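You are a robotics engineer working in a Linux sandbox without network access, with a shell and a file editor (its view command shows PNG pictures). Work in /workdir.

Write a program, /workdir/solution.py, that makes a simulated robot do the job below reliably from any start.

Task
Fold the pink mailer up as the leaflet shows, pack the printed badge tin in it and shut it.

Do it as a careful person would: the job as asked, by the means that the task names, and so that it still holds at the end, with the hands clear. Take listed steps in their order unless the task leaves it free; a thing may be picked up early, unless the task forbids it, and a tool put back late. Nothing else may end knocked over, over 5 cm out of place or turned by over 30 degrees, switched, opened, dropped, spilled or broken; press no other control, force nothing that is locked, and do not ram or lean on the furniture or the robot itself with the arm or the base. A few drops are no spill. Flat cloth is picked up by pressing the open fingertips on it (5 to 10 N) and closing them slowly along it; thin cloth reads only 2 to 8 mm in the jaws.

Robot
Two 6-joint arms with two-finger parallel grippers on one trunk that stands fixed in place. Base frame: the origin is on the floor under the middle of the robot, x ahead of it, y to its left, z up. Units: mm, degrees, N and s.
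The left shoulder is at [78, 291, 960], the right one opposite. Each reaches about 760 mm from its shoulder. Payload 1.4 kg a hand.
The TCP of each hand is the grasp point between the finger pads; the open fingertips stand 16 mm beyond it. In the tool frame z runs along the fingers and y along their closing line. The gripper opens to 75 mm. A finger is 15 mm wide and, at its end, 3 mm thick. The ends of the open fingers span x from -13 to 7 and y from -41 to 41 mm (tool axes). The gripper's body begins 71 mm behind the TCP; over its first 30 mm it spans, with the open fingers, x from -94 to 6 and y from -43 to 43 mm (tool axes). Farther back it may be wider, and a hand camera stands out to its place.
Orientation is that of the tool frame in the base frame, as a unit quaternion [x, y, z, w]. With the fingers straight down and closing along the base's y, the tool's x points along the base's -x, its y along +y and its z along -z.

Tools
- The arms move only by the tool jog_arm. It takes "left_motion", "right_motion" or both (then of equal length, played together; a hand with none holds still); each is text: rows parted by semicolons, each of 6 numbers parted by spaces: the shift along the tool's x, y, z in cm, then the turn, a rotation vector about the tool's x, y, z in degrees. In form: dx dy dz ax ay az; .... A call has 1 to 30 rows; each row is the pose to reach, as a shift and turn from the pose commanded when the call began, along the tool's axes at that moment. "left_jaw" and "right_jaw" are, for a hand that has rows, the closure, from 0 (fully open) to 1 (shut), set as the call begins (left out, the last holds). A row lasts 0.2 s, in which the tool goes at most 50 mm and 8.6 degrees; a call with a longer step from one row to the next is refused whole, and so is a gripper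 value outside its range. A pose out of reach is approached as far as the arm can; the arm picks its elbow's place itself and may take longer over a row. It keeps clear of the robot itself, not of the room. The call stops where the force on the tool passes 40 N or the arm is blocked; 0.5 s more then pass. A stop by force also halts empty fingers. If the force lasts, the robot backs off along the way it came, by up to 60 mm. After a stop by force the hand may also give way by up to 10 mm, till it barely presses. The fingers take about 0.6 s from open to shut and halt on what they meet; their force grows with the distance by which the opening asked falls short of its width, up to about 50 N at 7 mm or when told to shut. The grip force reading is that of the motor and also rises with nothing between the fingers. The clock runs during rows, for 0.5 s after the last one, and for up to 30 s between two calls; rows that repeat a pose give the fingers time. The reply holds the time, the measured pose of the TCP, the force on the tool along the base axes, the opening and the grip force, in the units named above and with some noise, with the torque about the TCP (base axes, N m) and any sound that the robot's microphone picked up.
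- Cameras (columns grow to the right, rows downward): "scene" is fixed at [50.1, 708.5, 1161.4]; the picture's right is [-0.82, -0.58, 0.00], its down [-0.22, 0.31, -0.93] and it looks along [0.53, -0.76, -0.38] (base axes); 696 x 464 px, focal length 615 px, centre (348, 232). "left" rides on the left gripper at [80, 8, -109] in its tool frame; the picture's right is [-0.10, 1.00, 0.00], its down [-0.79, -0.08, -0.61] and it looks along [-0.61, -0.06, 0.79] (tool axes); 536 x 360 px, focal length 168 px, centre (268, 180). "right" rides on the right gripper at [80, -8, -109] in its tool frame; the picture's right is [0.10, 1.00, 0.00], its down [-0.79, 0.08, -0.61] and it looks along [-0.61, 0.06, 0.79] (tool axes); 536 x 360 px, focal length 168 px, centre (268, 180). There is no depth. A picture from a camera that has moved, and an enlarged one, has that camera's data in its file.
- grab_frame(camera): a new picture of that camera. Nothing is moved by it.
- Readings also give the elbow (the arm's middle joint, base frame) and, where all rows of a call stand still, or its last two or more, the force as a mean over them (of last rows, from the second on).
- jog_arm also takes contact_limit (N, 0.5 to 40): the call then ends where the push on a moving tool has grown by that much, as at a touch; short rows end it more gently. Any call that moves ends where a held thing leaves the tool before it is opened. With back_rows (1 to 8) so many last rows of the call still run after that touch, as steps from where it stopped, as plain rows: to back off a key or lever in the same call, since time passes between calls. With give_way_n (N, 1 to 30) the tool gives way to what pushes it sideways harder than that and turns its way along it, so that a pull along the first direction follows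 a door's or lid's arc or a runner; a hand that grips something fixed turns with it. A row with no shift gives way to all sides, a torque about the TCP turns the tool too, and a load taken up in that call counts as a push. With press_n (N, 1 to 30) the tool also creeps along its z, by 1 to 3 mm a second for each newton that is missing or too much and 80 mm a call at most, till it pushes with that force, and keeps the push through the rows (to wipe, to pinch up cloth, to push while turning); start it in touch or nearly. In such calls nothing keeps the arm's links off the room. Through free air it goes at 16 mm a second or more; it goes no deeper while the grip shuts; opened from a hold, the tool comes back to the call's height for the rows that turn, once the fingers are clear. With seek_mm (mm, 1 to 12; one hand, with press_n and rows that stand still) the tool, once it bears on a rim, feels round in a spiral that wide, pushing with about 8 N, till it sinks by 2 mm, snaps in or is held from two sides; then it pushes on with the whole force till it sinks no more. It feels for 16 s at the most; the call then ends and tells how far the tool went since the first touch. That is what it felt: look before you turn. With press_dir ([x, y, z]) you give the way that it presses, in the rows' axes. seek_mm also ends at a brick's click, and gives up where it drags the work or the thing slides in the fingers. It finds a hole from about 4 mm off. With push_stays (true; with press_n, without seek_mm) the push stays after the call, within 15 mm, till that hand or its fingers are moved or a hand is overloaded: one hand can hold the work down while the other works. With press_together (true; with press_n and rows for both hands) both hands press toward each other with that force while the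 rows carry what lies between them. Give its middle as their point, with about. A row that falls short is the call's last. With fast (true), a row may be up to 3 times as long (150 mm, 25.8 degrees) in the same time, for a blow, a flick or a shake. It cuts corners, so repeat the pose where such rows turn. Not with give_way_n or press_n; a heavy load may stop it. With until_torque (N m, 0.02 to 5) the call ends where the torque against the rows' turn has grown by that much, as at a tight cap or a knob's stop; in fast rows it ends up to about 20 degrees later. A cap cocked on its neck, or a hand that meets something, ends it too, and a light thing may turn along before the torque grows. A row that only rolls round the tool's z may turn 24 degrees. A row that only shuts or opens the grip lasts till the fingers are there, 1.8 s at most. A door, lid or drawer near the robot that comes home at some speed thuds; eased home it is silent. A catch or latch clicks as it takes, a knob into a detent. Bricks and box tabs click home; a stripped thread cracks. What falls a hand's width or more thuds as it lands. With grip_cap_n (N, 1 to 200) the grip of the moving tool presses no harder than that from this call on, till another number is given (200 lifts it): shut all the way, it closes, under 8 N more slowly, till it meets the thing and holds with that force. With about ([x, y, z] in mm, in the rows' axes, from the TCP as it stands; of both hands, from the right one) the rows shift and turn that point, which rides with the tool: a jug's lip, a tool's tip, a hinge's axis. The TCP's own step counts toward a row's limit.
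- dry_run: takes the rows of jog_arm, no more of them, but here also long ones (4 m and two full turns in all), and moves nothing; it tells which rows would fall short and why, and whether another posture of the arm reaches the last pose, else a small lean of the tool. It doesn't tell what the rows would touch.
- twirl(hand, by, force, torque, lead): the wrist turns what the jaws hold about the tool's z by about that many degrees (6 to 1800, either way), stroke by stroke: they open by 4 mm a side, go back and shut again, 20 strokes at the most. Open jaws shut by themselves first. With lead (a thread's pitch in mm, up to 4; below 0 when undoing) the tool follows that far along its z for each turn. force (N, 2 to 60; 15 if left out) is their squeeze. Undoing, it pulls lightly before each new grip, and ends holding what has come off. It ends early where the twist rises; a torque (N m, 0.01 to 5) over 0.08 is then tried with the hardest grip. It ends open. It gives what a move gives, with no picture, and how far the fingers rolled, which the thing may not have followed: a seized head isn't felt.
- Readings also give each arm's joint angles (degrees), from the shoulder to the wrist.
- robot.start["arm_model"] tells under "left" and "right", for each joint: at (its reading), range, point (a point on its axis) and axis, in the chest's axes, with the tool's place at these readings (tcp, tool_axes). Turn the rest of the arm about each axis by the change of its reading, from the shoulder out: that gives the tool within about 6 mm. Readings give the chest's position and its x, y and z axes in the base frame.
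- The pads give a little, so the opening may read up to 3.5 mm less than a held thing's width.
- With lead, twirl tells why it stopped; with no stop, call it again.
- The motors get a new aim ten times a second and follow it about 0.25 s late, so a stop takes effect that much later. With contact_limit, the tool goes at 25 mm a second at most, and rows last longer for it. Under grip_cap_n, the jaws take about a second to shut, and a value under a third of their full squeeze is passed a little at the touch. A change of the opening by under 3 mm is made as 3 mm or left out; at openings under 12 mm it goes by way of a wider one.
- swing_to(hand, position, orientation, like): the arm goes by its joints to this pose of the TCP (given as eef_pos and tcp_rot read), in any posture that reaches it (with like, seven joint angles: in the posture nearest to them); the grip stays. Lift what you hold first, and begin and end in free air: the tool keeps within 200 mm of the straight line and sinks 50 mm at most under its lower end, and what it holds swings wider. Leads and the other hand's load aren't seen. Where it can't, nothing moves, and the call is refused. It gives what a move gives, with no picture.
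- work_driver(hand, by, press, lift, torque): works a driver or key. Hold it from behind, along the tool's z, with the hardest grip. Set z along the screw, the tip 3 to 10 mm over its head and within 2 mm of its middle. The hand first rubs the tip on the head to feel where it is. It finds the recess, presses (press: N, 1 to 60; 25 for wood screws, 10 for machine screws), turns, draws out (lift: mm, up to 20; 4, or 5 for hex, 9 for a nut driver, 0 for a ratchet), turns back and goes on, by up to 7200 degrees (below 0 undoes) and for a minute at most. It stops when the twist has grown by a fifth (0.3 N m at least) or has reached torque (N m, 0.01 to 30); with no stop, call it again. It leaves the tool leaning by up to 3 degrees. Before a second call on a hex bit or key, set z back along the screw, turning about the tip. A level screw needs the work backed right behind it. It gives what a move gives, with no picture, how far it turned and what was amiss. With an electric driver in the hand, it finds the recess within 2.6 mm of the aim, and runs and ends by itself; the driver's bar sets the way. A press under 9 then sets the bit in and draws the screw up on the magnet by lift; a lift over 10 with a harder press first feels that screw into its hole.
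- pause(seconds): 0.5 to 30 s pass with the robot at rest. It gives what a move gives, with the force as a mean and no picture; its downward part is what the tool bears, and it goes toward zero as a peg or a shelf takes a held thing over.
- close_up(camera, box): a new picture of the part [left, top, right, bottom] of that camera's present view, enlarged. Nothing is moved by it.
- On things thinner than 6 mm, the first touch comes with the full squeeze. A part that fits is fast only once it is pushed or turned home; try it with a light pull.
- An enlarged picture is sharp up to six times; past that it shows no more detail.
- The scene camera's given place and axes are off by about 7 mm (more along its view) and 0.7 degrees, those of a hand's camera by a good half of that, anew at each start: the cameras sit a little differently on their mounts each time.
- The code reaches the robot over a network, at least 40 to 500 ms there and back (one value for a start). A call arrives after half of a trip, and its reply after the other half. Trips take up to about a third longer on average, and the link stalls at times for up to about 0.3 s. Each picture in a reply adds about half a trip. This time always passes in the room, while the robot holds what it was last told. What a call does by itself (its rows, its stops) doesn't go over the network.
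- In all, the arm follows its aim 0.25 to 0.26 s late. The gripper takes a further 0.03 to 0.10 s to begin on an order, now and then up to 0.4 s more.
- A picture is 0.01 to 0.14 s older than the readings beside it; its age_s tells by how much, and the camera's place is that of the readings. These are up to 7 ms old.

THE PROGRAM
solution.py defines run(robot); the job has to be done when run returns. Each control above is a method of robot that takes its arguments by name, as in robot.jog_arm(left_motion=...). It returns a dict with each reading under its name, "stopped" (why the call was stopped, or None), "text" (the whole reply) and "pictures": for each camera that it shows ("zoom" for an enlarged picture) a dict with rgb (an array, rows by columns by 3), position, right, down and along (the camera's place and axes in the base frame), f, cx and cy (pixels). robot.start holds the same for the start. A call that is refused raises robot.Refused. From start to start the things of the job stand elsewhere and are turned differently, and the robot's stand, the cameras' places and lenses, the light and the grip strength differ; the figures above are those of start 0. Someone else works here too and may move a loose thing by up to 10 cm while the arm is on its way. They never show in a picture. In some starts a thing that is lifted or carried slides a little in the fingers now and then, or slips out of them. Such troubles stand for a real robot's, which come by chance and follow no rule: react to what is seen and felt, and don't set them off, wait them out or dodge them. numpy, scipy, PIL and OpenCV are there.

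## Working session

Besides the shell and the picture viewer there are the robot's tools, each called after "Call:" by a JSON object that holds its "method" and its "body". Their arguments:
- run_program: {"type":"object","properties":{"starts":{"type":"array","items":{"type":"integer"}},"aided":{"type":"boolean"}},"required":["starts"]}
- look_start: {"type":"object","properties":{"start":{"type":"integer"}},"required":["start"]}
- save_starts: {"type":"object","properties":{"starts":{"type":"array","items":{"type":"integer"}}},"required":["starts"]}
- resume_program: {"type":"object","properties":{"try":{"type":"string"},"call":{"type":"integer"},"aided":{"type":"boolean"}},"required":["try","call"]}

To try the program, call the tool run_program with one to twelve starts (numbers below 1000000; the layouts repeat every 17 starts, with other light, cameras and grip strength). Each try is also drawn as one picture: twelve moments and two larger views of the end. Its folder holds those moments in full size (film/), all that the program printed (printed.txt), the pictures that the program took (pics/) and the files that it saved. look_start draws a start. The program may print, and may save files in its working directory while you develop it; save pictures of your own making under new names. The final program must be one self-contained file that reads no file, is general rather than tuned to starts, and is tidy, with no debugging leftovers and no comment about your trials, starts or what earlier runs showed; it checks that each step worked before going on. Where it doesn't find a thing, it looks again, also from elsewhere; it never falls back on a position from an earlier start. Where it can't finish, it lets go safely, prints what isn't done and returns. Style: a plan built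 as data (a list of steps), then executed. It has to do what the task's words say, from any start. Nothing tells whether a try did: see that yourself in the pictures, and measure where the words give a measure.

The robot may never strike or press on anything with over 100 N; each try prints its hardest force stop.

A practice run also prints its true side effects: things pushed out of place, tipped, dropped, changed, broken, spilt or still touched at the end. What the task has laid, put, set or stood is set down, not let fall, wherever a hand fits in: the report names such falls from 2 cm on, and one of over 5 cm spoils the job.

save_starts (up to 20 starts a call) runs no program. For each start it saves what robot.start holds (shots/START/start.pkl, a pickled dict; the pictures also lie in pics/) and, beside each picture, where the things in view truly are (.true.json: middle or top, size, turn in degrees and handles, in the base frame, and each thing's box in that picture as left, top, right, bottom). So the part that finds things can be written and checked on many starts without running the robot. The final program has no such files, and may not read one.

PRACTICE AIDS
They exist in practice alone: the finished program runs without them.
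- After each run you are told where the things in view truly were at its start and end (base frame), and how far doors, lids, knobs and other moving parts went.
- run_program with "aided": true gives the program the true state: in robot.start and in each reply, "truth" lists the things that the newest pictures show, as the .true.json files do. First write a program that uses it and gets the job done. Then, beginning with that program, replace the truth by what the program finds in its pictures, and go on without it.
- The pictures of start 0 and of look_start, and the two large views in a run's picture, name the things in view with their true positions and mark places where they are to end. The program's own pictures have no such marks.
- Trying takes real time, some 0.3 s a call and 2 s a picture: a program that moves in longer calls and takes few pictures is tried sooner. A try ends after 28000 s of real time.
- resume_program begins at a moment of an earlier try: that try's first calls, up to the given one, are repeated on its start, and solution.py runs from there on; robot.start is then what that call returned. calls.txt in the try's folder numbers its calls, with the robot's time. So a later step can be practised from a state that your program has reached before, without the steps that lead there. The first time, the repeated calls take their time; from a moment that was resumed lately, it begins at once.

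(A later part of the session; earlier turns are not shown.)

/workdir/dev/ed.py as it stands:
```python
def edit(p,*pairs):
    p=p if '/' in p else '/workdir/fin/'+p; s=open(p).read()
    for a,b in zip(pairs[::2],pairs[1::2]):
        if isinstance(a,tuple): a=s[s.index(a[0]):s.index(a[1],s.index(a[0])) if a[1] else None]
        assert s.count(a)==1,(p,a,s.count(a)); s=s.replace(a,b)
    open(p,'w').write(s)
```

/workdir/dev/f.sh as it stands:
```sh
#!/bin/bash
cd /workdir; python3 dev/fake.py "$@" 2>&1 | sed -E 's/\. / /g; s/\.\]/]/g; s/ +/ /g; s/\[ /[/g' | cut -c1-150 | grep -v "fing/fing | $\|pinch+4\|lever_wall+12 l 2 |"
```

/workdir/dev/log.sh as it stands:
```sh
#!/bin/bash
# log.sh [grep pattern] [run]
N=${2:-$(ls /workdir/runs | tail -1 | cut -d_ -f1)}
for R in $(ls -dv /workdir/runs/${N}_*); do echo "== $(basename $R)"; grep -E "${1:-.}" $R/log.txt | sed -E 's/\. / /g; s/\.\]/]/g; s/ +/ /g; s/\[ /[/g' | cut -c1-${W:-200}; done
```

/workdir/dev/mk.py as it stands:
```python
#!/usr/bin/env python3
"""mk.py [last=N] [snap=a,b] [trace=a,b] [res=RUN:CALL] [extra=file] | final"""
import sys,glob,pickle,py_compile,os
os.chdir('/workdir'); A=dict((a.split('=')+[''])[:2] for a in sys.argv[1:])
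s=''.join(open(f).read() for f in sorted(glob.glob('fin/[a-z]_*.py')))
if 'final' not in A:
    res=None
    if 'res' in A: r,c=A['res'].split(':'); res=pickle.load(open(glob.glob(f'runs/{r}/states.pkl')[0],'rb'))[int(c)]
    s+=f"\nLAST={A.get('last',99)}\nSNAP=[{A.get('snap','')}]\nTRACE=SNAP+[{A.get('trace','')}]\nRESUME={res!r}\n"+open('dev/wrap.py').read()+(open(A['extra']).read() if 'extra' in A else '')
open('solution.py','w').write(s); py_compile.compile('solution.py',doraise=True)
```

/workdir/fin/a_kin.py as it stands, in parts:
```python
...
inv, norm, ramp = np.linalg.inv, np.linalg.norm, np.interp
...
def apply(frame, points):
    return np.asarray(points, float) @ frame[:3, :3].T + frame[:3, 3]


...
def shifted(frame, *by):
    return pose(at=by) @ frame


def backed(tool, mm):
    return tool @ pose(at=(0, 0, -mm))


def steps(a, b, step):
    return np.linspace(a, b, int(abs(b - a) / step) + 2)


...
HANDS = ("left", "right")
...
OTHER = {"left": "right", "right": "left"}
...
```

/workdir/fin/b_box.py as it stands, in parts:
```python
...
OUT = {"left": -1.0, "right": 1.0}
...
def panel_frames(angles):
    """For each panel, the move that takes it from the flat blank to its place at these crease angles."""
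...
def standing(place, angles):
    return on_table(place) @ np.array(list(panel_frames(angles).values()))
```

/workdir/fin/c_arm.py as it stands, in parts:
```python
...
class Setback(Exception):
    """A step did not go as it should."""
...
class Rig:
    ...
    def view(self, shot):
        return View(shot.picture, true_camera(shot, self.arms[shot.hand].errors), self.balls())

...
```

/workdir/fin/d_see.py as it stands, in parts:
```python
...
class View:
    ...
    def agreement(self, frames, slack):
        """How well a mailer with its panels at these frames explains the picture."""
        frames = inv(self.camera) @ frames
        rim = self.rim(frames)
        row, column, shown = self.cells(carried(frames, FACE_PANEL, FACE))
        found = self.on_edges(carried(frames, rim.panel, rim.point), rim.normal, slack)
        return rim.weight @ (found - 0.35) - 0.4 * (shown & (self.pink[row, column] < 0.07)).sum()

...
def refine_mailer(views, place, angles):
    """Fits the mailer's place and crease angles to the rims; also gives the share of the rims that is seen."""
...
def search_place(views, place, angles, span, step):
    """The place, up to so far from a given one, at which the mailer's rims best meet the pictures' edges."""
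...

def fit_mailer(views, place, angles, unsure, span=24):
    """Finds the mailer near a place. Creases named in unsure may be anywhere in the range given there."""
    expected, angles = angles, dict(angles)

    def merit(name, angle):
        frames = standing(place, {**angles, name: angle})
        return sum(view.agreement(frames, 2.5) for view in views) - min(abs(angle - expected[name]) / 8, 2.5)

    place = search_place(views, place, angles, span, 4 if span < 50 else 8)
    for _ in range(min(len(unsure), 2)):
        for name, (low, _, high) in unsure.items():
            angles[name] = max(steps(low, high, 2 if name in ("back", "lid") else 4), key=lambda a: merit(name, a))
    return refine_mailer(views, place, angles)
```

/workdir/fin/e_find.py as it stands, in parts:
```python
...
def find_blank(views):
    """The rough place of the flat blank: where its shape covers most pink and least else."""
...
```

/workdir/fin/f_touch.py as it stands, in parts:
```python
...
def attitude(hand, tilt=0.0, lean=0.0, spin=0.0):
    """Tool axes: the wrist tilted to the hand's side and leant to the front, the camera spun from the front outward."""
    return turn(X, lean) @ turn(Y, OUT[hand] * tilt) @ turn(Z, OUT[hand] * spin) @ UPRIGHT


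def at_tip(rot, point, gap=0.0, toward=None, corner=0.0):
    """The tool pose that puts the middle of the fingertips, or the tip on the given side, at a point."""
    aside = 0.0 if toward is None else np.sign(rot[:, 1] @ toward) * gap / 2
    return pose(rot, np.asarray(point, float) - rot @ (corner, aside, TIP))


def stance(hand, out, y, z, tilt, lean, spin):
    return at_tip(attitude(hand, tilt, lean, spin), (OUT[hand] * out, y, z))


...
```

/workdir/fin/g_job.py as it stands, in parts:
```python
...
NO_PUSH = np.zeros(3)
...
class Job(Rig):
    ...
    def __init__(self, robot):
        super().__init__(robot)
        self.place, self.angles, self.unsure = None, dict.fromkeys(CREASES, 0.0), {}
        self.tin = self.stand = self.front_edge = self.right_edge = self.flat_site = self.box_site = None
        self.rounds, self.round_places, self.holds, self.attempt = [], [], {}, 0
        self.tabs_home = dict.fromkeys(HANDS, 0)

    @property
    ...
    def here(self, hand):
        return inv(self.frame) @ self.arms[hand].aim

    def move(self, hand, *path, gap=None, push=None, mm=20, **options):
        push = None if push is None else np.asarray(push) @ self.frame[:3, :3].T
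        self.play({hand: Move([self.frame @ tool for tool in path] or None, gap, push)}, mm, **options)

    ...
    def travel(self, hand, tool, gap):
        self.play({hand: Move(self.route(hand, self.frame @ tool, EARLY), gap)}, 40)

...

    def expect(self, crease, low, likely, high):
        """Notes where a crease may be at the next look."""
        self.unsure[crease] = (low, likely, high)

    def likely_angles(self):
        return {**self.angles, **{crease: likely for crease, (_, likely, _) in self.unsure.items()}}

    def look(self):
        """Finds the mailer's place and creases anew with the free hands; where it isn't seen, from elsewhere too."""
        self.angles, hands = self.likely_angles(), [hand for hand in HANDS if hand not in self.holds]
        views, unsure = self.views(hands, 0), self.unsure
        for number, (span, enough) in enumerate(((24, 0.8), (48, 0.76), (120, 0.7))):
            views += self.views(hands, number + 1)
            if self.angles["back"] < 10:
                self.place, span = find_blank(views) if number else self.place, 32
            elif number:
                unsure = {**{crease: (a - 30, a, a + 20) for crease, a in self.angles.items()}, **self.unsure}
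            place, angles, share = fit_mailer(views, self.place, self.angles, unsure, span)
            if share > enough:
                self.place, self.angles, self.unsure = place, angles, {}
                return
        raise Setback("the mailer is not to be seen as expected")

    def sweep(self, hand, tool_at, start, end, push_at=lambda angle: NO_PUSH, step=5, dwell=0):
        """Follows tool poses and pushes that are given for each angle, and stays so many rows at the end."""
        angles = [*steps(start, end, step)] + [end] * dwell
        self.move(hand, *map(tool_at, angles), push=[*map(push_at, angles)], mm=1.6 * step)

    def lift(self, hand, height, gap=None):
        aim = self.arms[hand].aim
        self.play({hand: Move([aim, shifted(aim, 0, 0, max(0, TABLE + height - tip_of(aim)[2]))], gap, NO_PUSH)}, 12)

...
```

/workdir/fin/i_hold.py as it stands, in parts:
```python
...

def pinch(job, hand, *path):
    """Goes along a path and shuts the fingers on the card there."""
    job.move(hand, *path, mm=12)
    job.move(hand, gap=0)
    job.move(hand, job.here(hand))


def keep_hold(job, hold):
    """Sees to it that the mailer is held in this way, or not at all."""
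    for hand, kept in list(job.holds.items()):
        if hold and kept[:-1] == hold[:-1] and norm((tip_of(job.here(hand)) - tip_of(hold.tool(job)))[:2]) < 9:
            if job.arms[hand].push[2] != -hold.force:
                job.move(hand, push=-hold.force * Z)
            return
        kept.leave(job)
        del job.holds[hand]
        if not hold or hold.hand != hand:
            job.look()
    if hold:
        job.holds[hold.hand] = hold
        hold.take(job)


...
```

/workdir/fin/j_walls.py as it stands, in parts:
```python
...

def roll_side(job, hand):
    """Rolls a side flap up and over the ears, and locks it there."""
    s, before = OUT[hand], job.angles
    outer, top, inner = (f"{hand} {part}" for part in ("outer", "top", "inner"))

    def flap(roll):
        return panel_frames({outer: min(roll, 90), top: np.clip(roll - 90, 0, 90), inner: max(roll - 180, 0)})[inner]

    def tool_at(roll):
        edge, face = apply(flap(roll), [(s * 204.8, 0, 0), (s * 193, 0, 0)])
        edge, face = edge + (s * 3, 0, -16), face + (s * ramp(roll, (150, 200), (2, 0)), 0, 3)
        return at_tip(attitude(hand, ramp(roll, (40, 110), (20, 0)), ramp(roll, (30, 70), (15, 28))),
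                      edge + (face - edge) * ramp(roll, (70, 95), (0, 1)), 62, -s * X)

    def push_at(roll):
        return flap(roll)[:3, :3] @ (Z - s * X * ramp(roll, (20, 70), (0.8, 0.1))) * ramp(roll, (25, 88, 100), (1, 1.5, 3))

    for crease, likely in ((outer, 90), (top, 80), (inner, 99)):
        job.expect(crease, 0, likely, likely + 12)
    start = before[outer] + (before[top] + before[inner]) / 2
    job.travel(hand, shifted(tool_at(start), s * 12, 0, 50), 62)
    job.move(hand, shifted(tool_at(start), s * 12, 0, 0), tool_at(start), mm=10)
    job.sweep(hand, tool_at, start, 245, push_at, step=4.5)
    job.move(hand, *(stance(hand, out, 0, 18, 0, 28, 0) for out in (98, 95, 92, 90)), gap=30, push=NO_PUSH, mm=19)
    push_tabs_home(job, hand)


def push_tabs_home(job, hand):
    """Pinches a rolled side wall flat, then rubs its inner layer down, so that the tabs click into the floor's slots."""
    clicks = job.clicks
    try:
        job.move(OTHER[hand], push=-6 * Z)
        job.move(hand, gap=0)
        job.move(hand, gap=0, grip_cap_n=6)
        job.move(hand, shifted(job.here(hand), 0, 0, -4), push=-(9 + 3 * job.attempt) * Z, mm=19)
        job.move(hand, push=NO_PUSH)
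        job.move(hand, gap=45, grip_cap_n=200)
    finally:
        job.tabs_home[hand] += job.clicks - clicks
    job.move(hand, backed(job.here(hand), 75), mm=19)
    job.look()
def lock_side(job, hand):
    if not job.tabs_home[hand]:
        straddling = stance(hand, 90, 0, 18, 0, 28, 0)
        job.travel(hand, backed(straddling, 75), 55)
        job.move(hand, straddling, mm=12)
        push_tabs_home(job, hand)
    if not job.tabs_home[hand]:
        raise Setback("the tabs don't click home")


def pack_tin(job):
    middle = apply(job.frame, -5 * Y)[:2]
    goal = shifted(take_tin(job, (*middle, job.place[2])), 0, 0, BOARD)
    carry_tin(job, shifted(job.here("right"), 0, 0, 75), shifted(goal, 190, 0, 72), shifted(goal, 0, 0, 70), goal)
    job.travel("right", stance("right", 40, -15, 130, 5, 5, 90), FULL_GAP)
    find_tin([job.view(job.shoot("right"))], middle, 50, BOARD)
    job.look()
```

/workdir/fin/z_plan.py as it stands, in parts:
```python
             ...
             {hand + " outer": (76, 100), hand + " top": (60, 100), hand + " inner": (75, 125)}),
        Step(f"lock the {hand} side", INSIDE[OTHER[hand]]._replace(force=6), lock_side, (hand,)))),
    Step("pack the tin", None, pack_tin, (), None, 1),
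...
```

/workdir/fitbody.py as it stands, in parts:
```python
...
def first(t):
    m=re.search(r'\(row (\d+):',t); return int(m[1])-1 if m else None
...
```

```bash
cd /workdir; for s in 2 13; do echo == $s; sed -n '/STEP 16/,$p' runs/052_start$s/log.txt | sed -E 's/\. / /g; s/\.\]/]/g; s/ +/ /g; s/\[ /[/g' | cut -c1-200; done; dev/log.sh 'SETBACK|REFUSED|heard|GAVE|END|TILT'
```

```text
== 2
[318] STEP 16 square the walls t=691
[330] look[(0.93)] [391 40 -85] err [-4 -1 -0] front=86 back=84
[331] STEP 17 lift the left side flap t=722
[338] look[(0.9)] [390 40 -85] err [-5 -0 0] 
[352] look[(0.9)] [387 40 -85] err [-5 -1 0] lo=24
[353] STEP 18 lift the right side flap t=763
[367] look[(0.9)] [383 40 -84] err [-5 -0 0] ro=23
[368] STEP 19 roll the right side over the ears t=792
[388] look[(0.95)] [385 38 -84] err [-5 -1 -0] back=83 ro=89 rt=90(72) ri=100(107)
[389] STEP 20 lock the right side t=841
[402] look[(0.95)] [385 37 -84] err [-4 -1 -0] rt=90(73) ri=100(106)
[402] SETBACK views+3 the tabs don't click home
[418] look[(0.89)] [382 35 -84] err [-5 -1 0] rt=89(73) ri=101(106)
[434] look[(0.96)] [383 34 -84] err [-5 -1 0] rt=89(75)
[434] SETBACK views+3 the tabs don't click home
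[450] look[(0.9)] [381 32 -83] err [-5 -1 -0] rt=88(75)
[459] push_tabs_home+7 r aim [90 -0 14] err [-1 -7 -10] push [0 0 -15] gap 9.2
[461] push_tabs_home+9 r aim [90 -0 14] err [10 -4 -6] push [0 0 0] gap 45.2
[466] look[(0.95)] [382 31 -83] err [-4 -1 0] rt=89(74)
[466] SETBACK views+3 the tabs don't click home
[482] look[(0.89)] [379 30 -83] err [-5 -0 0] rt=88(74)
[482] SETBACK views+3 the tabs don't click home
[482] GAVE UP the tabs don't click home
== 13
[287] STEP 16 square the walls t=611
[299] look[(0.92)] [391 44 -88] err [7 2 0] front=89 back=86 tuck=-4
[300] STEP 17 lift the left side flap t=642
[307] look[(0.9)] [390 45 -88] err [7 3 0] rfe=90(95)
[321] look[(0.92)] [388 45 -88] err [7 2 -0] lo=23 rfe=90(95)
[322] STEP 18 lift the right side flap t=682
[336] look[(0.91)] [388 43 -88] err [6 2 -0] ro=24
[337] STEP 19 roll the right side over the ears t=709
[350] heard: click, click
[357] look[(0.94)] [390 42 -88] err [7 3 -0] back=87 ro=91 rt=90 ri=101
[358] STEP 20 lock the right side t=759
[359] STEP 21 roll the left side over the ears t=760
[366] look[(0.92)] [390 42 -88] err [7 3 0] rt=89(81)
[377] SETBACK push_tabs_home+5 stopped in row 1 (right hand): the force on the tool passed its limit at 40 N (the readings are from after the stop); the commanded pose is now the measured one
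[393] look[(0.89)] [382 35 -85] err [7 3 -0] lo=48(51) lt=18(57) li=101(60) rt=88(81)
[400] roll_side+22 l aim [-99 0 22] err [-21 -10 -7] push [-3 0 -1] gap 61.4
[401] roll_side+23 l aim [-90 -0 18] err [-29 -10 -0] push [0 0 0] gap 37.4
[403] push_tabs_home+5 l aim [-90 0 18] err [-29 -10 -0] push [0 0 0] gap 36.8
[404] push_tabs_home+6 l aim [-90 0 18] err [-30 -10 -1] push [0 0 0] gap 38.1
[405] push_tabs_home+7 l aim [-90 -0 14] err [-33 -11 -3] push [0 0 -12] gap 39.0
[406] push_tabs_home+8 l aim [-90 -0 14] err [-31 -10 -2] push [0 0 0] gap 39.0
[407] push_tabs_home+9 l aim [-90 -0 14] err [-29 -9 -4] push [0 0 0] gap 45.4
[416] look[(0.7), (0.7), (0.76)] [381 56 -85] err [6 24 -0] back=92(88) tuck=-7 lfe=91(85) lo=90(34) lt=89(51) li=99(43) rbe=94(90) ro=65(90) rt=58(75) ri=98(104)
[417] STEP 22 lock the left side t=884
[425] SETBACK push_tabs_home+5 stopped in row 1 (right hand): the force on the tool passed its limit at 40 N (the readings are from after the stop); the commanded pose is now the measured one
[439] views+3 l aim [-204 19 150] err [3 13 2] push [0 0 0] gap 2.2
[447] SETBACK views+3 the mailer is not to be seen as expected
[447] look[(0.08), (0.11), (0.18)] [381 56 -85] err [105 -157 57] TILT 29 tuck=-7(-1) lfe=91(86) lo=90(25) lt=89(40) li=99(19) rbe=94(90) rt=58(75) ri=98(104)
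[447] GAVE UP the mailer is not to be seen as expected
== 052_start2
[402] SETBACK views+3 the tabs don't click home
[434] SETBACK views+3 the tabs don't click home
[466] SETBACK views+3 the tabs don't click home
[482] SETBACK views+3 the tabs don't click home
[482] GAVE UP the tabs don't click home
== 052_start11
[432] heard: click, click
[461] heard: click, click
[684] END t=1534
== 052_start13
[350] heard: click, click
[377] SETBACK push_tabs_home+5 stopped in row 1 (right hand): the force on the tool passed its limit at 40 N (the readings are from after the stop); the commanded pose is now the measured one
[425] SETBACK push_tabs_home+5 stopped in row 1 (right hand): the force on the tool passed its limit at 40 N (the readings are from after the stop); the commanded pose is now the measured one
[447] SETBACK views+3 the mailer is not to be seen as expected
[447] look[(0.08), (0.11), (0.18)] [381 56 -85] err [105 -157 57] TILT 29 tuck=-7(-1) lfe=91(86) lo=90(25) lt=89(40) li=99(19) rbe=94(90) rt=58(75) ri=98(104)
[447] GAVE UP the mailer is not to be seen as expected
== 052_start15
[350] heard: click, click
[379] heard: click, click
[582] END t=1212
```

View /workdir/runs/052_start15/film.png

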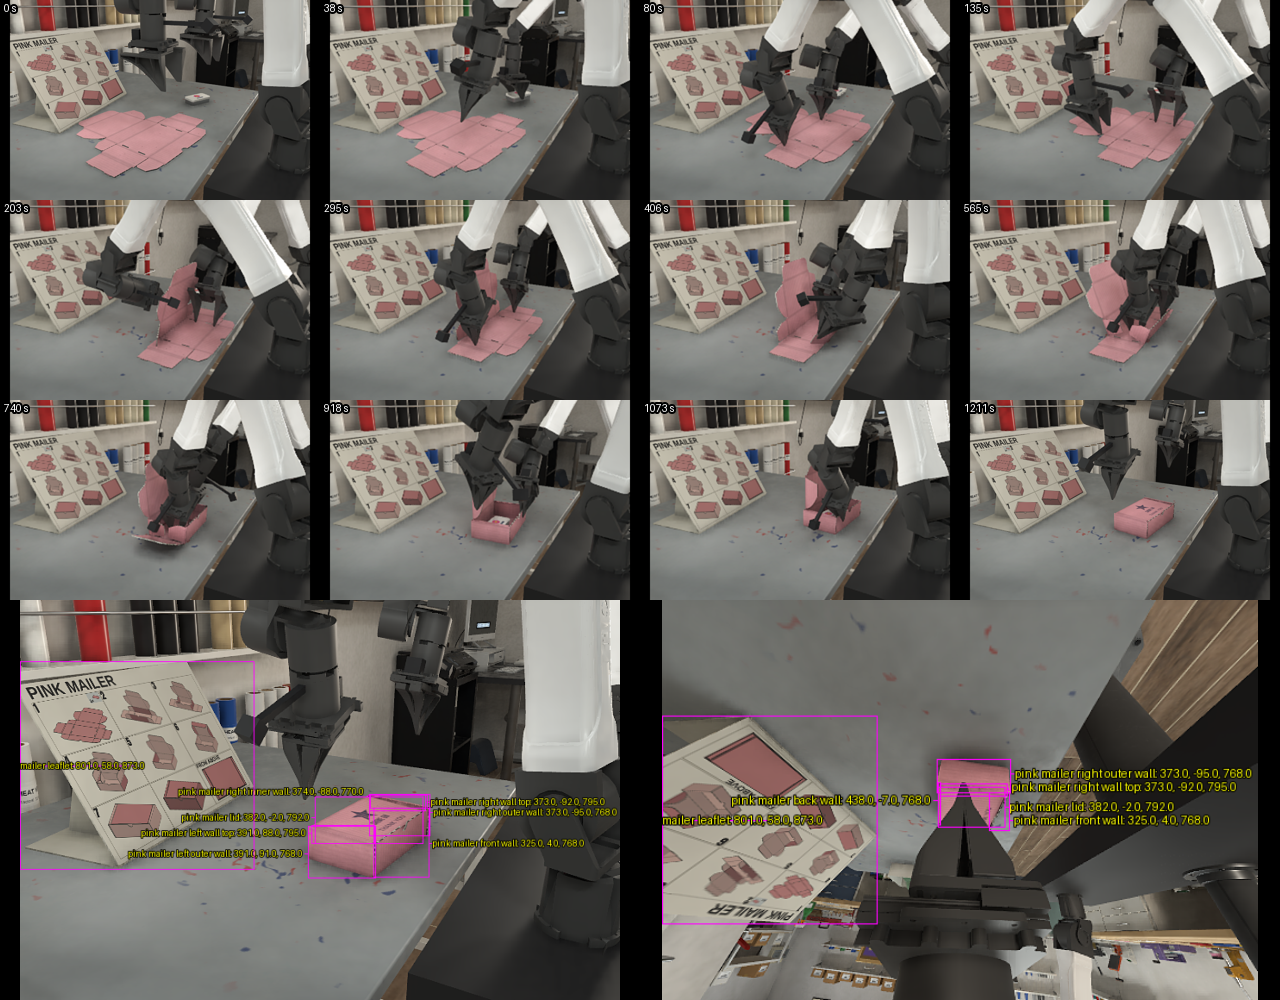

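```bash
cd /workdir && python3 - <<'E'
import sys; sys.path.insert(0,'dev')
from ed import edit
edit('j_walls.py',('def roll_side','def pack_tin'),'''def roll_side(job, hand):
    """Rolls a side flap up and over the ears, pinches it flat and rubs its tabs down into the floor's slots."""
    s, before = OUT[hand], job.angles
    outer, top, inner = (f"{hand} {part}" for part in ("outer", "top", "inner"))
    curled = before[top] + before[inner]

    def flap(roll):
        curl = max(curled, roll - 90)
        return panel_frames({outer: roll - curl, top: min(curl, 90), inner: max(curl - 90, 0)})[inner]

    def tool_at(roll):
        edge, face = apply(flap(roll), [(s * 204.8, 0, 0), (s * 193, 0, 0)])
        edge, face = edge + (s * 3, 0, -16), face + (s * ramp(roll, (150, 200), (2, 0)), 0, 3)
        return at_tip(attitude(hand, ramp(roll, (40, 110), (20, 0)), ramp(roll, (30, 70), (15, 28))),
                      edge + (face - edge) * ramp(roll, (70, 95), (0, 1)), 62, -s * X)

    def push_at(roll):
        way = flap(roll)[:3, :3] @ (Z - s * X * ramp(roll, (20, 70), (0.8, 0.1)))
        return way * ramp(roll, (25, 88, 100), (1, 1.5, 3))

    for crease, likely in ((outer, 90), (top, 80), (inner, 99)):
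        job.expect(crease, 0, likely, likely + 12)
    start = before[outer] + curled
    job.travel(hand, shifted(tool_at(start), s * 12, 0, 50), 62)
    job.move(hand, shifted(tool_at(start), s * 12, 0, 5 * (start > 120)), tool_at(start), mm=10)
    job.sweep(hand, tool_at, start, 245, push_at, step=4.5)
    job.move(hand, *(stance(hand, out, 0, 18, 0, 28, 0) for out in (98, 95, 92, 90)), gap=30, push=NO_PUSH, mm=19)
    job.lift(job.holds.pop(OTHER[hand]).hand, 12)
    clicks = job.clicks
    job.move(hand, gap=16)
    job.move(hand, gap=0)
    job.move(hand, gap=0, grip_cap_n=9)
    job.move(hand, shifted(job.here(hand), 0, 0, -4), push=-14 * Z, mm=19)
    job.move(hand, push=NO_PUSH)
    job.move(hand, gap=45, grip_cap_n=200)
    job.tabs_home[hand] = job.clicks - clicks
    job.move(hand, backed(job.here(hand), 75), mm=19)
    job.lift(OTHER[hand], 90)
    job.look()


def lock_side(job, hand):
    """Presses on a rolled side wall above both its tabs, so that they click home."""
    clicks, on_top = job.clicks, stance(hand, 88, 0, 57, -2, 5, 90)
    job.travel(hand, shifted(on_top, 0, 0, 35), 50)
    job.move(hand, on_top, mm=8)
    job.move(hand, on_top, on_top, on_top, push=-(16 + 4 * job.attempt) * Z, mm=19)
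    job.tabs_home[hand] += job.clicks - clicks
    job.lift(hand, 95)
    job.look()
    if not job.tabs_home[hand]:
        raise Setback("the tabs don't click home")


''')
edit('z_plan.py','INSIDE[OTHER[hand]]._replace(force=6), lock_side','None, lock_side')
E
dev/f.sh 2 19 22 show; dev/mk.py; python3 dev/mock.py 2 | tail -3; dev/mk.py res=052_start2:368 snap=19,20,21,22 last=22
```

```text
== 2 [329 40 -87] [322 -163 -21]
 19 roll the right side over the ears
 20 lock the right side
 21 roll the left side over the ears
 22 lock the left side
mock ok t=1229 calls=591
```

Call:
{"method": "resume_program", "body": {"try": "052_start2", "call": 368, "aided": true}}

```text
start 2: the program ran to its end; ended at 1070 s after 220 calls; force stops 0; side effects: none; picture: runs/053_start2/film.png
truly, at the start (base frame, mm): pink mailer middle [308.0, 65.0, 741.0], turned 16.0 degrees; printed badge tin middle [326.0, -163.0, 752.0], turned 158.0 degrees; pink mailer inside top [306.0, 69.0, 743.0], turned 16.0 degrees; pink mailer right back ear middle [395.0, 176.0, 741.0], turned to 0.0 degrees (shut 90.0, open 0.0); pink mailer back wall middle [285.0, 145.0, 741.0], turned to -0.0 degrees (shut 90.0, open 0.0); pink mailer right lid wing middle [359.0, 252.0, 741.0], turned to 0.0 degrees (shut 90.0, open 0.0); pink mailer right outer wall middle [423.0, 99.0, 741.0], turned to -0.0 degrees (shut 90.0, open 0.0); pink mailer right wall top middle [452.0, 107.0, 741.0], turned to 0.0 degrees (shut 90.0, open 0.0); pink mailer lid middle [262.0, 223.0, 741.0], turned to -0.0 degrees (shut 90.0, open 0.0); pink mailer right inner wall middle [480.0, 115.0, 741.0], turned to 0.0 degrees (shut 90.0, open 0.0); pink mailer right front ear middle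 [440.0, 19.0, 741.0], turned to -0.0 degrees (shut 90.0, open 0.0); pink mailer front wall middle [331.0, -14.0, 741.0], turned to 0.0 degrees (shut 90.0, open 0.0); pink mailer tuck flap middle [240.0, 298.0, 741.0], turned to -0.0 degrees (shut 90.0, open 0.0); pink mailer left back ear middle [175.0, 112.0, 741.0], turned to 0.0 degrees (shut 90.0, open 0.0); pink mailer left lid wing middle [164.0, 196.0, 741.0], turned to 0.0 degrees (shut 90.0, open 0.0); pink mailer left outer wall middle [192.0, 32.0, 741.0], turned to -0.0 degrees (shut 90.0, open 0.0)
truly, at the end (base frame, mm): pink mailer middle [382.0, 34.0, 741.0], turned -82.0 degrees; printed badge tin middle [466.0, -291.0, 752.0], turned 90.0 degrees; pink mailer inside top [386.0, 34.0, 743.0], turned -82.0 degrees; pink mailer left lid wing middle [428.0, 142.0, 851.0], turned to 1.0 degrees (shut 90.0, open 0.0); pink mailer left wall top middle [365.0, 160.0, 785.0], turned to 57.0 degrees (shut 90.0, open 0.0); pink mailer right lid wing middle [455.0, -58.0, 851.0], turned to 0.4 degrees (shut 90.0, open 0.0); pink mailer left inner wall middle [369.0, 135.0, 798.0], turned to 51.3 degrees (shut 90.0, open 0.0); pink mailer right wall top middle [394.0, -55.0, 795.0], turned to 90.2 degrees (shut 90.0, open 0.0); pink mailer left outer wall middle [368.0, 144.0, 762.0], turned to 49.0 degrees (shut 90.0, open 0.0); pink mailer right front ear middle [362.0, -60.0, 767.0], turned to 89.5 degrees (shut 90.0, open 0.0); pink mailer right outer wall middle [395.0, -59.0, 768.0], turned to 89.4 degrees (shut 90.0, open 0.0); pink mailer left back ear middle [403.0, 127.0, 767.0], turned to 90.5 degrees (shut 90.0, open 0.0); pink mailer right inner wall middle [394.0, -52.0, 768.0], turned to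 89.0 degrees (shut 90.0, open 0.0); pink mailer left front ear middle [338.0, 118.0, 767.0], turned to 92.7 degrees (shut 90.0, open 0.0); pink mailer right back ear middle [426.0, -51.0, 767.0], turned to 89.5 degrees (shut 90.0, open 0.0); pink mailer tuck flap middle [445.0, 42.0, 927.0], turned to -1.3 degrees (shut 90.0, open 0.0)
truly, parts that move: pink mailer right back ear turns from 90 (shut) to 0 (open) degrees: 0 at the start, -25.7 to 169.5 on the way, 89.5 at the end; pink mailer back wall turns from 90 (shut) to 0 (open) degrees: -0 at the start, -0 to 147.9 on the way, 88.3 at the end; pink mailer right lid wing turns from 90 (shut) to 0 (open) degrees: 0 at the start, -1.2 to 0.4 on the way, 0.4 at the end; pink mailer right outer wall turns from 90 (shut) to 0 (open) degrees: -0 at the start, -0 to 90 on the way, 89.4 at the end; pink mailer right wall top turns from 90 (shut) to 0 (open) degrees: 0 at the start, -0.3 to 91 on the way, 90.2 at the end; pink mailer lid turns from 90 (shut) to 0 (open) degrees: -0 at the start, -0.6 to 8.4 on the way, -0.3 at the end; pink mailer right inner wall turns from 90 (shut) to 0 (open) degrees: 0 at the start, 0 to 110.6 on the way, 89 at the end; pink mailer right front ear turns from 90 (shut) to 0 (open) degrees: -0 at the start, -28.5 to 172 on the way, 89.5 at the end
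GAVE UP 22 lock the left side the tabs don't click home
```

```bash
cd /workdir && dev/log.sh
```

```text
== 053_start2
[368] STEP 19 roll the right side over the ears t=792
[369] take+1 l aim [-42 -8 83] err [-1 -2 -1] push [0 0 0] gap 29.9
[370] take+2 l aim [-42 -8 6] err [1 -1 3] push [0 0 0] gap 29.9
[371] take+3 l aim [-42 -8 6] err [-2 -5 -1] push [0 0 -16] gap 29.9
[372] roll_side+23 r aim [239 3 71] err [1 -0 -1] push [0 0 0] gap 61.5
[374] snap [388 39 -84] back=81 ro=23 rfe=94 front=85 lbe=90 lo=24 lfe=92
[375] roll_side+24 r aim [227 3 21] err [1 0 0] push [0 0 0] gap 61.5
[377] snap [388 39 -84] 
[380] roll_side+25 r aim [99 -0 22] err [4 -0 1] push [3 0 -1] gap 61.9
[382] snap [388 39 -84] rbe=89 back=83 ro=88 rt=84 ri=76 rfe=90
[383] roll_side+26 r aim [90 -0 18] err [-7 2 2] push [0 0 0] gap 29.9
[385] snap [388 39 -84] rt=82
[386] roll_side+27 l aim [-42 -8 12] err [-2 -2 -1] push [0 0 0] gap 29.9
[388] snap [389 37 -84] ri=73
[389] roll_side+29 r aim [90 -0 18] err [-4 4 2] push [0 0 0] gap 16.3
[391] snap [388 40 -84] rt=68 ri=102
[392] roll_side+30 r aim [90 -0 18] err [-4 3 2] push [0 0 0] gap 8.5
[394] snap [389 43 -84] ri=111
[395] roll_side+31 r aim [90 -0 18] err [-4 3 2] push [0 0 0] gap 8.8
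[397] snap [389 43 -84] 
[398] roll_side+32 r aim [90 -0 14] err [-4 -0 0] push [0 0 -14] gap 9.2
[400] snap [389 43 -84] rt=72 ri=108
[401] roll_side+33 r aim [90 -0 14] err [-4 3 1] push [0 0 0] gap 9.2
[403] snap [389 43 -84] 
[404] roll_side+34 r aim [90 -0 14] err [-3 2 1] push [0 0 0] gap 45.2
[406] snap [389 43 -84] 
[407] roll_side+36 r aim [90 -35 80] err [1 -1 -0] push [0 0 0] gap 45.2
[409] snap [389 43 -84] 
[410] roll_side+37 l aim [-42 -8 90] err [-0 -1 -0] push [0 0 0] gap 29.9
[412] snap [389 43 -84] 
[413] views+3 l aim [-201 -5 140] err [0 -1 -1] push [0 0 0] gap 0.0
[413] views+3 r aim [197 -45 140] err [0 0 0] push [0 0 0] gap 0.0
[416] views+3 l aim [-204 20 150] err [0 -0 -1] push [0 0 0] gap 0.0
[416] views+3 r aim [204 -20 150] err [1 -1 -1] push [0 0 0] gap 0.0
[418] look[(0.9)] [384 43 -84] err [-5 -0 0] front=85 back=82 tuck=-3 lfe=89(92) lbe=88 lo=22 rfe=93(90) rbe=90 ro=89 rt=89(72) ri=101(107)
[419] STEP 20 lock the right side t=854
[420] lock_side+3 r aim [88 -0 92] err [1 -2 -1] push [0 0 0] gap 50.0
[422] snap [389 43 -84] 
[423] lock_side+4 r aim [88 -0 57] err [-0 -2 4] push [0 0 0] gap 50.0
[425] snap [389 43 -84] rt=74 ri=105
[426] heard: click, click
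[426] lock_side+5 r aim [88 -0 57] err [-2 -4 -0] push [0 0 -16] gap 49.6
[428] snap [389 43 -84] back=88 rt=91 ri=90 front=88
[429] lock_side+7 r aim [88 -0 95] err [1 -2 -1] push [0 0 0] gap 50.0
[431] snap [389 43 -84] 
[432] views+3 l aim [-202 -4 140] err [-0 -0 -1] push [0 0 0] gap 0.0
[432] views+3 r aim [196 -46 140] err [0 -1 -1] push [0 0 0] gap 0.0
[435] views+3 l aim [-204 21 150] err [1 -0 -2] push [0 0 0] gap 0.0
[435] views+3 r aim [204 -21 150] err [1 -1 -1] push [0 0 0] gap 0.0
[437] look[(0.9)] [384 42 -84] err [-5 -1 0] front=88 back=87 ri=102(89)
[438] STEP 21 roll the left side over the ears t=876
[439] take+1 r aim [42 -8 83] err [0 -1 -1] push [0 0 0] gap 29.9
[440] take+2 r aim [42 -8 6] err [-0 -0 3] push [0 0 0] gap 29.9
[441] take+3 r aim [42 -8 6] err [3 -3 0] push [0 0 -16] gap 29.9
[442] roll_side+23 l aim [-240 3 69] err [1 -2 -0] push [0 0 0] gap 61.9
[444] snap [389 43 -84] 
[445] roll_side+24 l aim [-228 3 19] err [-0 0 -0] push [0 0 0] gap 61.9
[447] snap [389 43 -84] 
[450] roll_side+25 l aim [-99 -0 22] err [-2 -1 -1] push [-3 0 -1] gap 62.2
[452] snap [389 43 -84] lo=89 lfe=89 lt=98 li=58
[453] roll_side+26 l aim [-90 -0 18] err [8 1 3] push [0 0 0] gap 30.3
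[455] snap [389 44 -84] li=55
[456] roll_side+27 r aim [42 -8 12] err [0 -1 -1] push [0 0 0] gap 29.9
[458] snap [389 46 -84] li=53
[459] SETBACK roll_side+29 stopped in row 2 (left hand): the held thing left the tool; the commanded pose is now the measured one
[459] roll_side+29 l aim [-80 5 22] err [0 0 0] push [0 0 0] gap 14.6
[460] let_go+9 l aim [-80 5 22] err [1 -1 0] push [0 0 0] gap 14.6
[461] let_go+9 l aim [-80 5 22] err [1 -1 0] push [0 0 0] gap 32.6
[462] let_go+9 l aim [-82 -15 57] err [-4 -1 -2] push [0 0 0] gap 32.6
[463] let_go+9 l aim [-82 -15 80] err [-1 -1 -1] push [0 0 0] gap 32.3
[465] let_go+9 r aim [42 -9 10] err [0 -1 0] push [0 0 0] gap 29.9
[466] let_go+9 r aim [42 -9 10] err [-1 2 2] push [0 0 0] gap 47.9
[467] let_go+9 r aim [62 -13 45] err [-0 -0 -1] push [0 0 0] gap 47.9
[468] let_go+9 r aim [62 -13 80] err [-0 -0 0] push [0 0 0] gap 47.9
[470] views+3 l aim [-202 -4 140] err [-1 -1 -1] push [0 0 0] gap 0.0
[470] views+3 r aim [196 -46 140] err [-1 -0 -1] push [0 0 0] gap 0.0
[473] views+3 l aim [-204 21 150] err [-0 -1 -2] push [0 0 0] gap 0.0
[473] views+3 r aim [204 -21 150] err [0 0 -1] push [0 0 0] gap 0.0
[475] look[(0.85)] [378 33 -82] err [-5 -1 -0] lo=92(50) lt=90(57) li=101(51) ri=103(89)
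[476] STEP 22 lock the left side t=936
[477] lock_side+3 l aim [-88 -0 92] err [-0 -0 -1] push [0 0 0] gap 49.6
[479] snap [383 34 -82] lo=50 lt=57 li=51
[480] lock_side+4 l aim [-88 -0 57] err [0 -1 2] push [0 0 0] gap 49.6
[482] snap [383 34 -82] lo=48 lt=64 li=58
[483] lock_side+5 l aim [-88 0 57] err [1 -2 -0] push [0 0 -16] gap 49.6
[485] snap [382 34 -82] lt=58 li=64
[486] lock_side+7 l aim [-88 0 95] err [-1 -1 -1] push [0 0 0] gap 49.6
[488] snap [382 34 -82] li=51
[489] views+3 l aim [-202 2 140] err [-1 -1 -2] push [0 0 0] gap 0.0
[489] views+3 r aim [195 -51 140] err [-0 -1 -1] push [0 0 0] gap 0.0
[492] views+3 l aim [-203 27 150] err [-0 -1 -1] push [0 0 0] gap 0.0
[492] views+3 r aim [203 -27 150] err [0 -1 -1] push [0 0 0] gap 0.0
[494] look[(0.84)] [377 33 -82] err [-5 -1 -0] lo=86(49) lt=90(57) li=102(51) rfe=94(90) ri=104(89)
[494] SETBACK views+3 the tabs don't click home
[495] let_go+9 l aim [-203 27 150] err [-0 -1 -1] push [0 0 0] gap 0.0
[496] let_go+9 l aim [-203 27 150] err [0 -0 -1] push [0 0 0] gap 18.0
[497] let_go+9 l aim [-203 27 150] err [0 -0 -1] push [0 0 0] gap 18.0
[498] let_go+9 l aim [-203 27 150] err [0 -0 -1] push [0 0 0] gap 18.0
[500] let_go+9 r aim [203 -27 150] err [0 -1 -0] push [0 0 0] gap 0.0
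[501] let_go+9 r aim [203 -27 150] err [1 -1 -0] push [0 0 0] gap 18.0
[502] let_go+9 r aim [203 -27 150] err [1 -1 -0] push [0 0 0] gap 18.0
[503] let_go+9 r aim [203 -27 150] err [1 -1 -0] push [0 0 0] gap 18.0
[505] views+3 l aim [-202 2 140] err [-1 -1 -1] push [0 0 0] gap 0.0
[505] views+3 r aim [195 -51 140] err [0 -1 -1] push [0 0 0] gap 0.0
[508] views+3 l aim [-203 27 150] err [-0 -1 -1] push [0 0 0] gap 0.0
[508] views+3 r aim [203 -27 150] err [0 -1 -1] push [0 0 0] gap 0.0
[510] look[(0.84)] [378 33 -82] err [-5 -1 -0] lo=82(49) lt=89(57) li=102(51) rfe=94(90) rt=86(90) ri=104(89)
[511] lock_side+3 l aim [-88 -0 92] err [-1 -2 -1] push [0 0 0] gap 50.0
[513] snap [382 34 -82] 
[514] lock_side+4 l aim [-88 -0 57] err [0 -1 2] push [0 0 0] gap 50.0
[516] snap [382 34 -82] lt=64 li=58
[517] lock_side+5 l aim [-88 -0 57] err [1 -3 -1] push [0 0 -20] gap 49.6
[519] snap [382 34 -82] lt=55 li=67
[520] lock_side+7 l aim [-88 -0 95] err [0 -1 -1] push [0 0 0] gap 50.0
[522] snap [382 34 -82] lt=57 li=51
[523] views+3 l aim [-202 2 140] err [-1 -2 -1] push [0 0 0] gap 0.0
[523] views+3 r aim [195 -51 140] err [-0 -1 -0] push [0 0 0] gap 0.0
[526] views+3 l aim [-203 27 150] err [-1 -2 -1] push [0 0 0] gap 0.0
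[526] views+3 r aim [203 -27 150] err [-0 -0 -1] push [0 0 0] gap 0.0
[528] look[(0.87)] [377 33 -82] err [-5 -1 -0] lo=80(49) lt=88(57) li=102(51) rfe=94(90) rt=85(90) ri=105(89)
[528] SETBACK views+3 the tabs don't click home
[529] let_go+9 l aim [-203 27 150] err [-1 -1 -1] push [0 0 0] gap 0.0
[530] let_go+9 l aim [-203 27 150] err [-1 -2 -1] push [0 0 0] gap 18.0
[531] let_go+9 l aim [-203 27 150] err [-1 -1 -1] push [0 0 0] gap 18.0
[532] let_go+9 l aim [-203 27 150] err [-1 -1 -1] push [0 0 0] gap 18.0
[534] let_go+9 r aim [203 -27 150] err [0 0 -1] push [0 0 0] gap 0.0
[535] let_go+9 r aim [203 -27 150] err [0 0 -1] push [0 0 0] gap 18.0
[536] let_go+9 r aim [203 -27 150] err [0 0 -1] push [0 0 0] gap 18.0
[537] let_go+9 r aim [203 -27 150] err [0 0 -1] push [0 0 0] gap 18.0
[539] views+3 l aim [-202 2 140] err [-1 -1 -2] push [0 0 0] gap 0.0
[539] views+3 r aim [195 -52 140] err [-0 -1 -1] push [0 0 0] gap 0.0
[542] views+3 l aim [-203 27 150] err [0 -0 -1] push [0 0 0] gap 0.0
[542] views+3 r aim [203 -27 150] err [-0 -1 -1] push [0 0 0] gap 0.0
[544] look[(0.85)] [377 33 -82] err [-5 -0 -0] lo=78(49) lt=88(57) li=103(51) rfe=94(90) rt=85(90) ri=106(89)
[545] lock_side+3 l aim [-88 -0 92] err [-2 -2 -2] push [0 0 0] gap 49.6
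[547] snap [382 34 -82] 
[548] lock_side+4 l aim [-88 -0 57] err [0 -1 2] push [0 0 0] gap 49.6
[550] snap [382 34 -83] lt=64 li=58
[551] lock_side+5 l aim [-88 -0 57] err [1 -4 -2] push [0 0 -24] gap 49.3
[553] snap [382 34 -83] lbe=92 lfe=93 lt=54 li=68
[554] lock_side+7 l aim [-88 0 95] err [-0 -1 -1] push [0 0 0] gap 49.6
[556] snap [382 34 -82] lbe=90 lt=57 li=51
[557] views+3 l aim [-202 2 140] err [-0 -1 -1] push [0 0 0] gap 0.0
[557] views+3 r aim [195 -51 140] err [0 -1 -1] push [0 0 0] gap 0.0
[560] views+3 l aim [-203 27 150] err [-0 -0 -2] push [0 0 0] gap 0.0
[560] views+3 r aim [203 -27 150] err [1 -0 -1] push [0 0 0] gap 0.0
[562] look[(0.85)] [377 33 -82] err [-5 -0 -0] lfe=88(93) lo=79(49) lt=88(57) li=103(51) rfe=94(90) rt=84(90) ri=107(89)
[562] SETBACK views+3 the tabs don't click home
[563] let_go+9 l aim [-203 27 150] err [-0 -0 -1] push [0 0 0] gap 0.0
[564] let_go+9 l aim [-203 27 150] err [-0 -1 -1] push [0 0 0] gap 18.0
[565] let_go+9 l aim [-203 27 150] err [-0 -0 -1] push [0 0 0] gap 18.0
[566] let_go+9 l aim [-203 27 150] err [-0 -0 -1] push [0 0 0] gap 18.0
[568] let_go+9 r aim [203 -27 150] err [1 -0 -1] push [0 0 0] gap 0.0
[569] let_go+9 r aim [203 -27 150] err [1 -0 -2] push [0 0 0] gap 18.0
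[570] let_go+9 r aim [203 -27 150] err [1 -0 -1] push [0 0 0] gap 18.0
[571] let_go+9 r aim [203 -27 150] err [1 -0 -1] push [0 0 0] gap 18.0
[573] views+3 l aim [-202 2 140] err [-1 -0 -1] push [0 0 0] gap 0.0
[573] views+3 r aim [195 -51 140] err [1 -1 -1] push [0 0 0] gap 0.0
[576] views+3 l aim [-203 27 150] err [-1 -1 -1] push [0 0 0] gap 0.0
[576] views+3 r aim [203 -27 150] err [1 -1 -1] push [0 0 0] gap 0.0
[578] look[(0.85)] [377 33 -82] err [-5 -1 -0] lfe=87(93) lo=77(49) lt=87(57) li=103(51) rfe=94(90) rt=83(90) ri=107(89)
[578] SETBACK views+3 the tabs don't click home
[578] GAVE UP the tabs don't click home
[579] let_go+9 l aim [-203 27 150] err [-1 -0 -1] push [0 0 0] gap 0.0
[580] let_go+9 l aim [-203 27 150] err [-1 -0 -1] push [0 0 0] gap 18.0
[581] let_go+9 l aim [-203 27 150] err [-1 -0 -1] push [0 0 0] gap 18.0
[582] let_go+9 l aim [-203 27 150] err [-1 -0 -1] push [0 0 0] gap 18.0
[584] let_go+9 r aim [203 -27 150] err [1 -0 -1] push [0 0 0] gap 0.0
[585] let_go+9 r aim [203 -27 150] err [1 -1 -1] push [0 0 0] gap 18.0
[586] let_go+9 r aim [203 -27 150] err [1 -1 -1] push [0 0 0] gap 18.0
[587] let_go+9 r aim [203 -27 150] err [1 -1 -1] push [0 0 0] gap 18.0
```

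```bash
cd /workdir && python3 - <<'E'
import sys; sys.path.insert(0,'dev')
from ed import edit
edit('d_see.py',('def fit_mailer',None),'''def fit_mailer(views, place, angles, unsure, span=24):
    """Finds the mailer near a place. Unsure holds lists of options, each of which gives some creases' angles."""
    expected, angles = angles, dict(angles)

    def merit(option):
        frames = standing(place, {**angles, **option})
        surprise = sum(abs(angle - expected[crease]) for crease, angle in option.items())
        return sum(view.agreement(frames, 2.5) for view in views) - min(surprise / 8, 2.5)

    place = search_place(views, place, angles, span, 4 if span < 50 else 8)
    for options in unsure * min(len(unsure), 2):
        angles.update(max(options, key=merit))
    return refine_mailer(views, place, angles)


''')
edit('g_job.py',('    def expect(self','    def sweep'),'''    def expect(self, crease, low, likely, high):
        """Notes where a crease may be at the next look."""
        self.expect_one_of((crease,), [likely, *steps(low, high, 2 if crease in ("back", "lid") else 4)])

    def expect_one_of(self, creases, options):
        """Notes the angles that some creases may have together at the next look, the likeliest first."""
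        self.unsure[creases] = [dict(zip(creases, np.atleast_1d(option))) for option in options]

    def likely_angles(self):
        return {**self.angles, **{crease: a for options in self.unsure.values() for crease, a in options[0].items()}}

    def look(self):
        """Finds the mailer's place and creases anew with the free hands; where it isn't seen, from elsewhere too."""
        self.angles, hands = self.likely_angles(), [hand for hand in HANDS if hand not in self.holds]
        views, unsure = self.views(hands, 0), []
        for number, (span, enough) in enumerate(((24, 0.8), (48, 0.76), (120, 0.7))):
            views += self.views(hands, number + 1)
            if self.angles["back"] < 10:
                self.place, span = find_blank(views) if number else self.place, 32
            elif number:
                unsure = [[{crease: a + off} for off in range(-28, 21, 4)]
                          for crease, a in self.angles.items() if crease not in self.locked]
            place, angles, share = fit_mailer(views, self.place, self.angles, [*self.unsure.values(), *unsure], span)
            if share > enough:
                self.place, self.angles, self.unsure = place, {**angles, **self.locked}, {}
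                return
        raise Setback("the mailer is not to be seen as expected")

''',"        self.tabs_home = dict.fromkeys(HANDS, 0)\n","        self.tabs_home, self.locked = dict.fromkeys(HANDS, 0), {}\n")
edit('i_hold.py',('def pinch(','def keep_hold'),'''def pinch(job, hand, tool):
    """Goes to a pose and shuts the fingers on the card there."""
    job.move(hand, tool, mm=12)
    job.move(hand, gap=0)
    job.move(hand, tool)


''')
edit('j_walls.py','''    for crease, likely in ((outer, 90), (top, 80), (inner, 99)):
        job.expect(crease, 0, likely, likely + 12)
''','''    job.expect_one_of((outer, top, inner), [(90, 80, 99), *((a, curled / 2, curled / 2) for a in range(0, 56, 5)),
                                            *((a, curl, curl) for a in (40, 50, 60) for curl in range(0, 65, 8))])
''',('    job.move(hand, gap=16)','    job.move(hand, push=NO_PUSH)\n    job.move(hand, gap=45, grip'),'''    with contextlib.suppress(Setback):
        job.move(hand, gap=0)
    job.move(hand, straddling, gap=0, mm=19)
    job.move(hand, gap=0, grip_cap_n=6 + 2 * job.attempt)
    job.move(hand, shifted(straddling, 0, 0, -4), push=-(14 + 4 * job.attempt) * Z, mm=19)
''','''    job.move(hand, *(stance(hand, out, 0, 18, 0, 28, 0) for out in (98, 95, 92, 90)), gap=30, push=NO_PUSH, mm=19)
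''','''    straddling = stance(hand, 90, 0, 18, 0, 28, 0)
    job.move(hand, *(shifted(straddling, s * out, 0, 0) for out in (8, 5, 2, 0)), gap=30, push=NO_PUSH, mm=19)
''','''    job.lift(hand, 95)
    job.look()
    if not job.tabs_home[hand]:
        raise Setback("the tabs don't click home")
''','''    job.lift(hand, 95)
    if not job.tabs_home[hand]:
        raise Setback("the tabs don't click home")
    job.locked.update({f"{hand} {part}": 90 for part in ("outer", "top", "inner", "front ear", "back ear")})
    job.angles.update(job.locked)
    job.look()
''')
E
cat dev/looks.py; cat tmp/u1.py; cat tmp/u2.py; ls runs/053_start2/*.pkl runs/052_start13/look3[5-9]*.pkl
```

```text
import sys,glob,pickle,time
exec(''.join(open(f).read() for f in sorted(glob.glob('fin/[a-f]_*.py'))))
from PIL import Image
np.set_printoptions(precision=1,suppress=True,linewidth=200)
def short(k): return ''.join(w[0] for w in k.split()) if ' ' in k else k
def load(f):
    V,place,ang,unsure,a,(tp,ta)=pickle.load(open(f,'rb')); return [View(*v) for v in V],place,ang,unsure,tp,ta
def draw(V,place,ang,name='tmp/v.png',z=2):
    ims=[]
    for v in V:
        im=cv2.resize(v.rgb.astype(np.uint8),None,fx=z,fy=z,interpolation=cv2.INTER_CUBIC); rim=v.rim(inv(v.camera)@standing(place,ang))
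        for p in rim.pixel: cv2.circle(im,tuple(int(x) for x in (p+.5)*z),1,(0,255,255),-1)
        c=np.clip(np.median(rim.pixel,0),(150,110),(386,250)).astype(int)*z; ims.append(im[c[1]-110*z:c[1]+110*z,c[0]-150*z:c[0]+150*z])
    Image.fromarray(np.hstack(ims)).save(name)
def wrong(a,ta,t=4.5): return ' '.join(f'{short(k)}={a[k]:.0f}({v:.0f})' for k,v in ta.items() if abs(a[k]-v)>t and 'top' not in k)
exec(open('dev/looks.py').read())
for r in sys.argv[1:]:
  for f in sorted(glob.glob(f'runs/{r}/look*.pkl')):
    V,place,ang,unsure,tp,ta=load(f)
    if ta.get('back',0)<5: continue
    t=time.time(); U={**unsure,**{c:(max(-20,ang[c]-45),ang[c],min(110,ang[c]+25)) for c in CREASES if c in unsure or 'ear' in c or c in('front','back')}}
    p,a,sh=fit_mailer(V,place,ang,U); w=wrong(a,ta)
    if w or sh<.8: print(f[-7:-4],len(V),f'{sh:.2f}',w,f'{time.time()-t:.1f}s',end=' | ')
exec(open('dev/looks.py').read())
ims=[]
for f in sys.argv[1:]:
    V,place,ang,unsure,tp,ta=load(f'runs/{f}.pkl'); p,a,sh=fit_mailer(V,place,{**ang,**ta},{}); print(sh,wrong(a,ta)); draw(V,p,a); ims.append(np.array(Image.open('tmp/v.png')))
Image.fromarray(np.vstack(ims)).save('tmp/v.png')
runs/052_start13/look357.pkl
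runs/052_start13/look366.pkl
runs/052_start13/look393.pkl
runs/053_start2/look418.pkl
runs/053_start2/look437.pkl
runs/053_start2/look475.pkl
runs/053_start2/look494.pkl
runs/053_start2/look510.pkl
runs/053_start2/look528.pkl
runs/053_start2/look544.pkl
runs/053_start2/look562.pkl
runs/053_start2/look578.pkl
runs/053_start2/states.pkl
```

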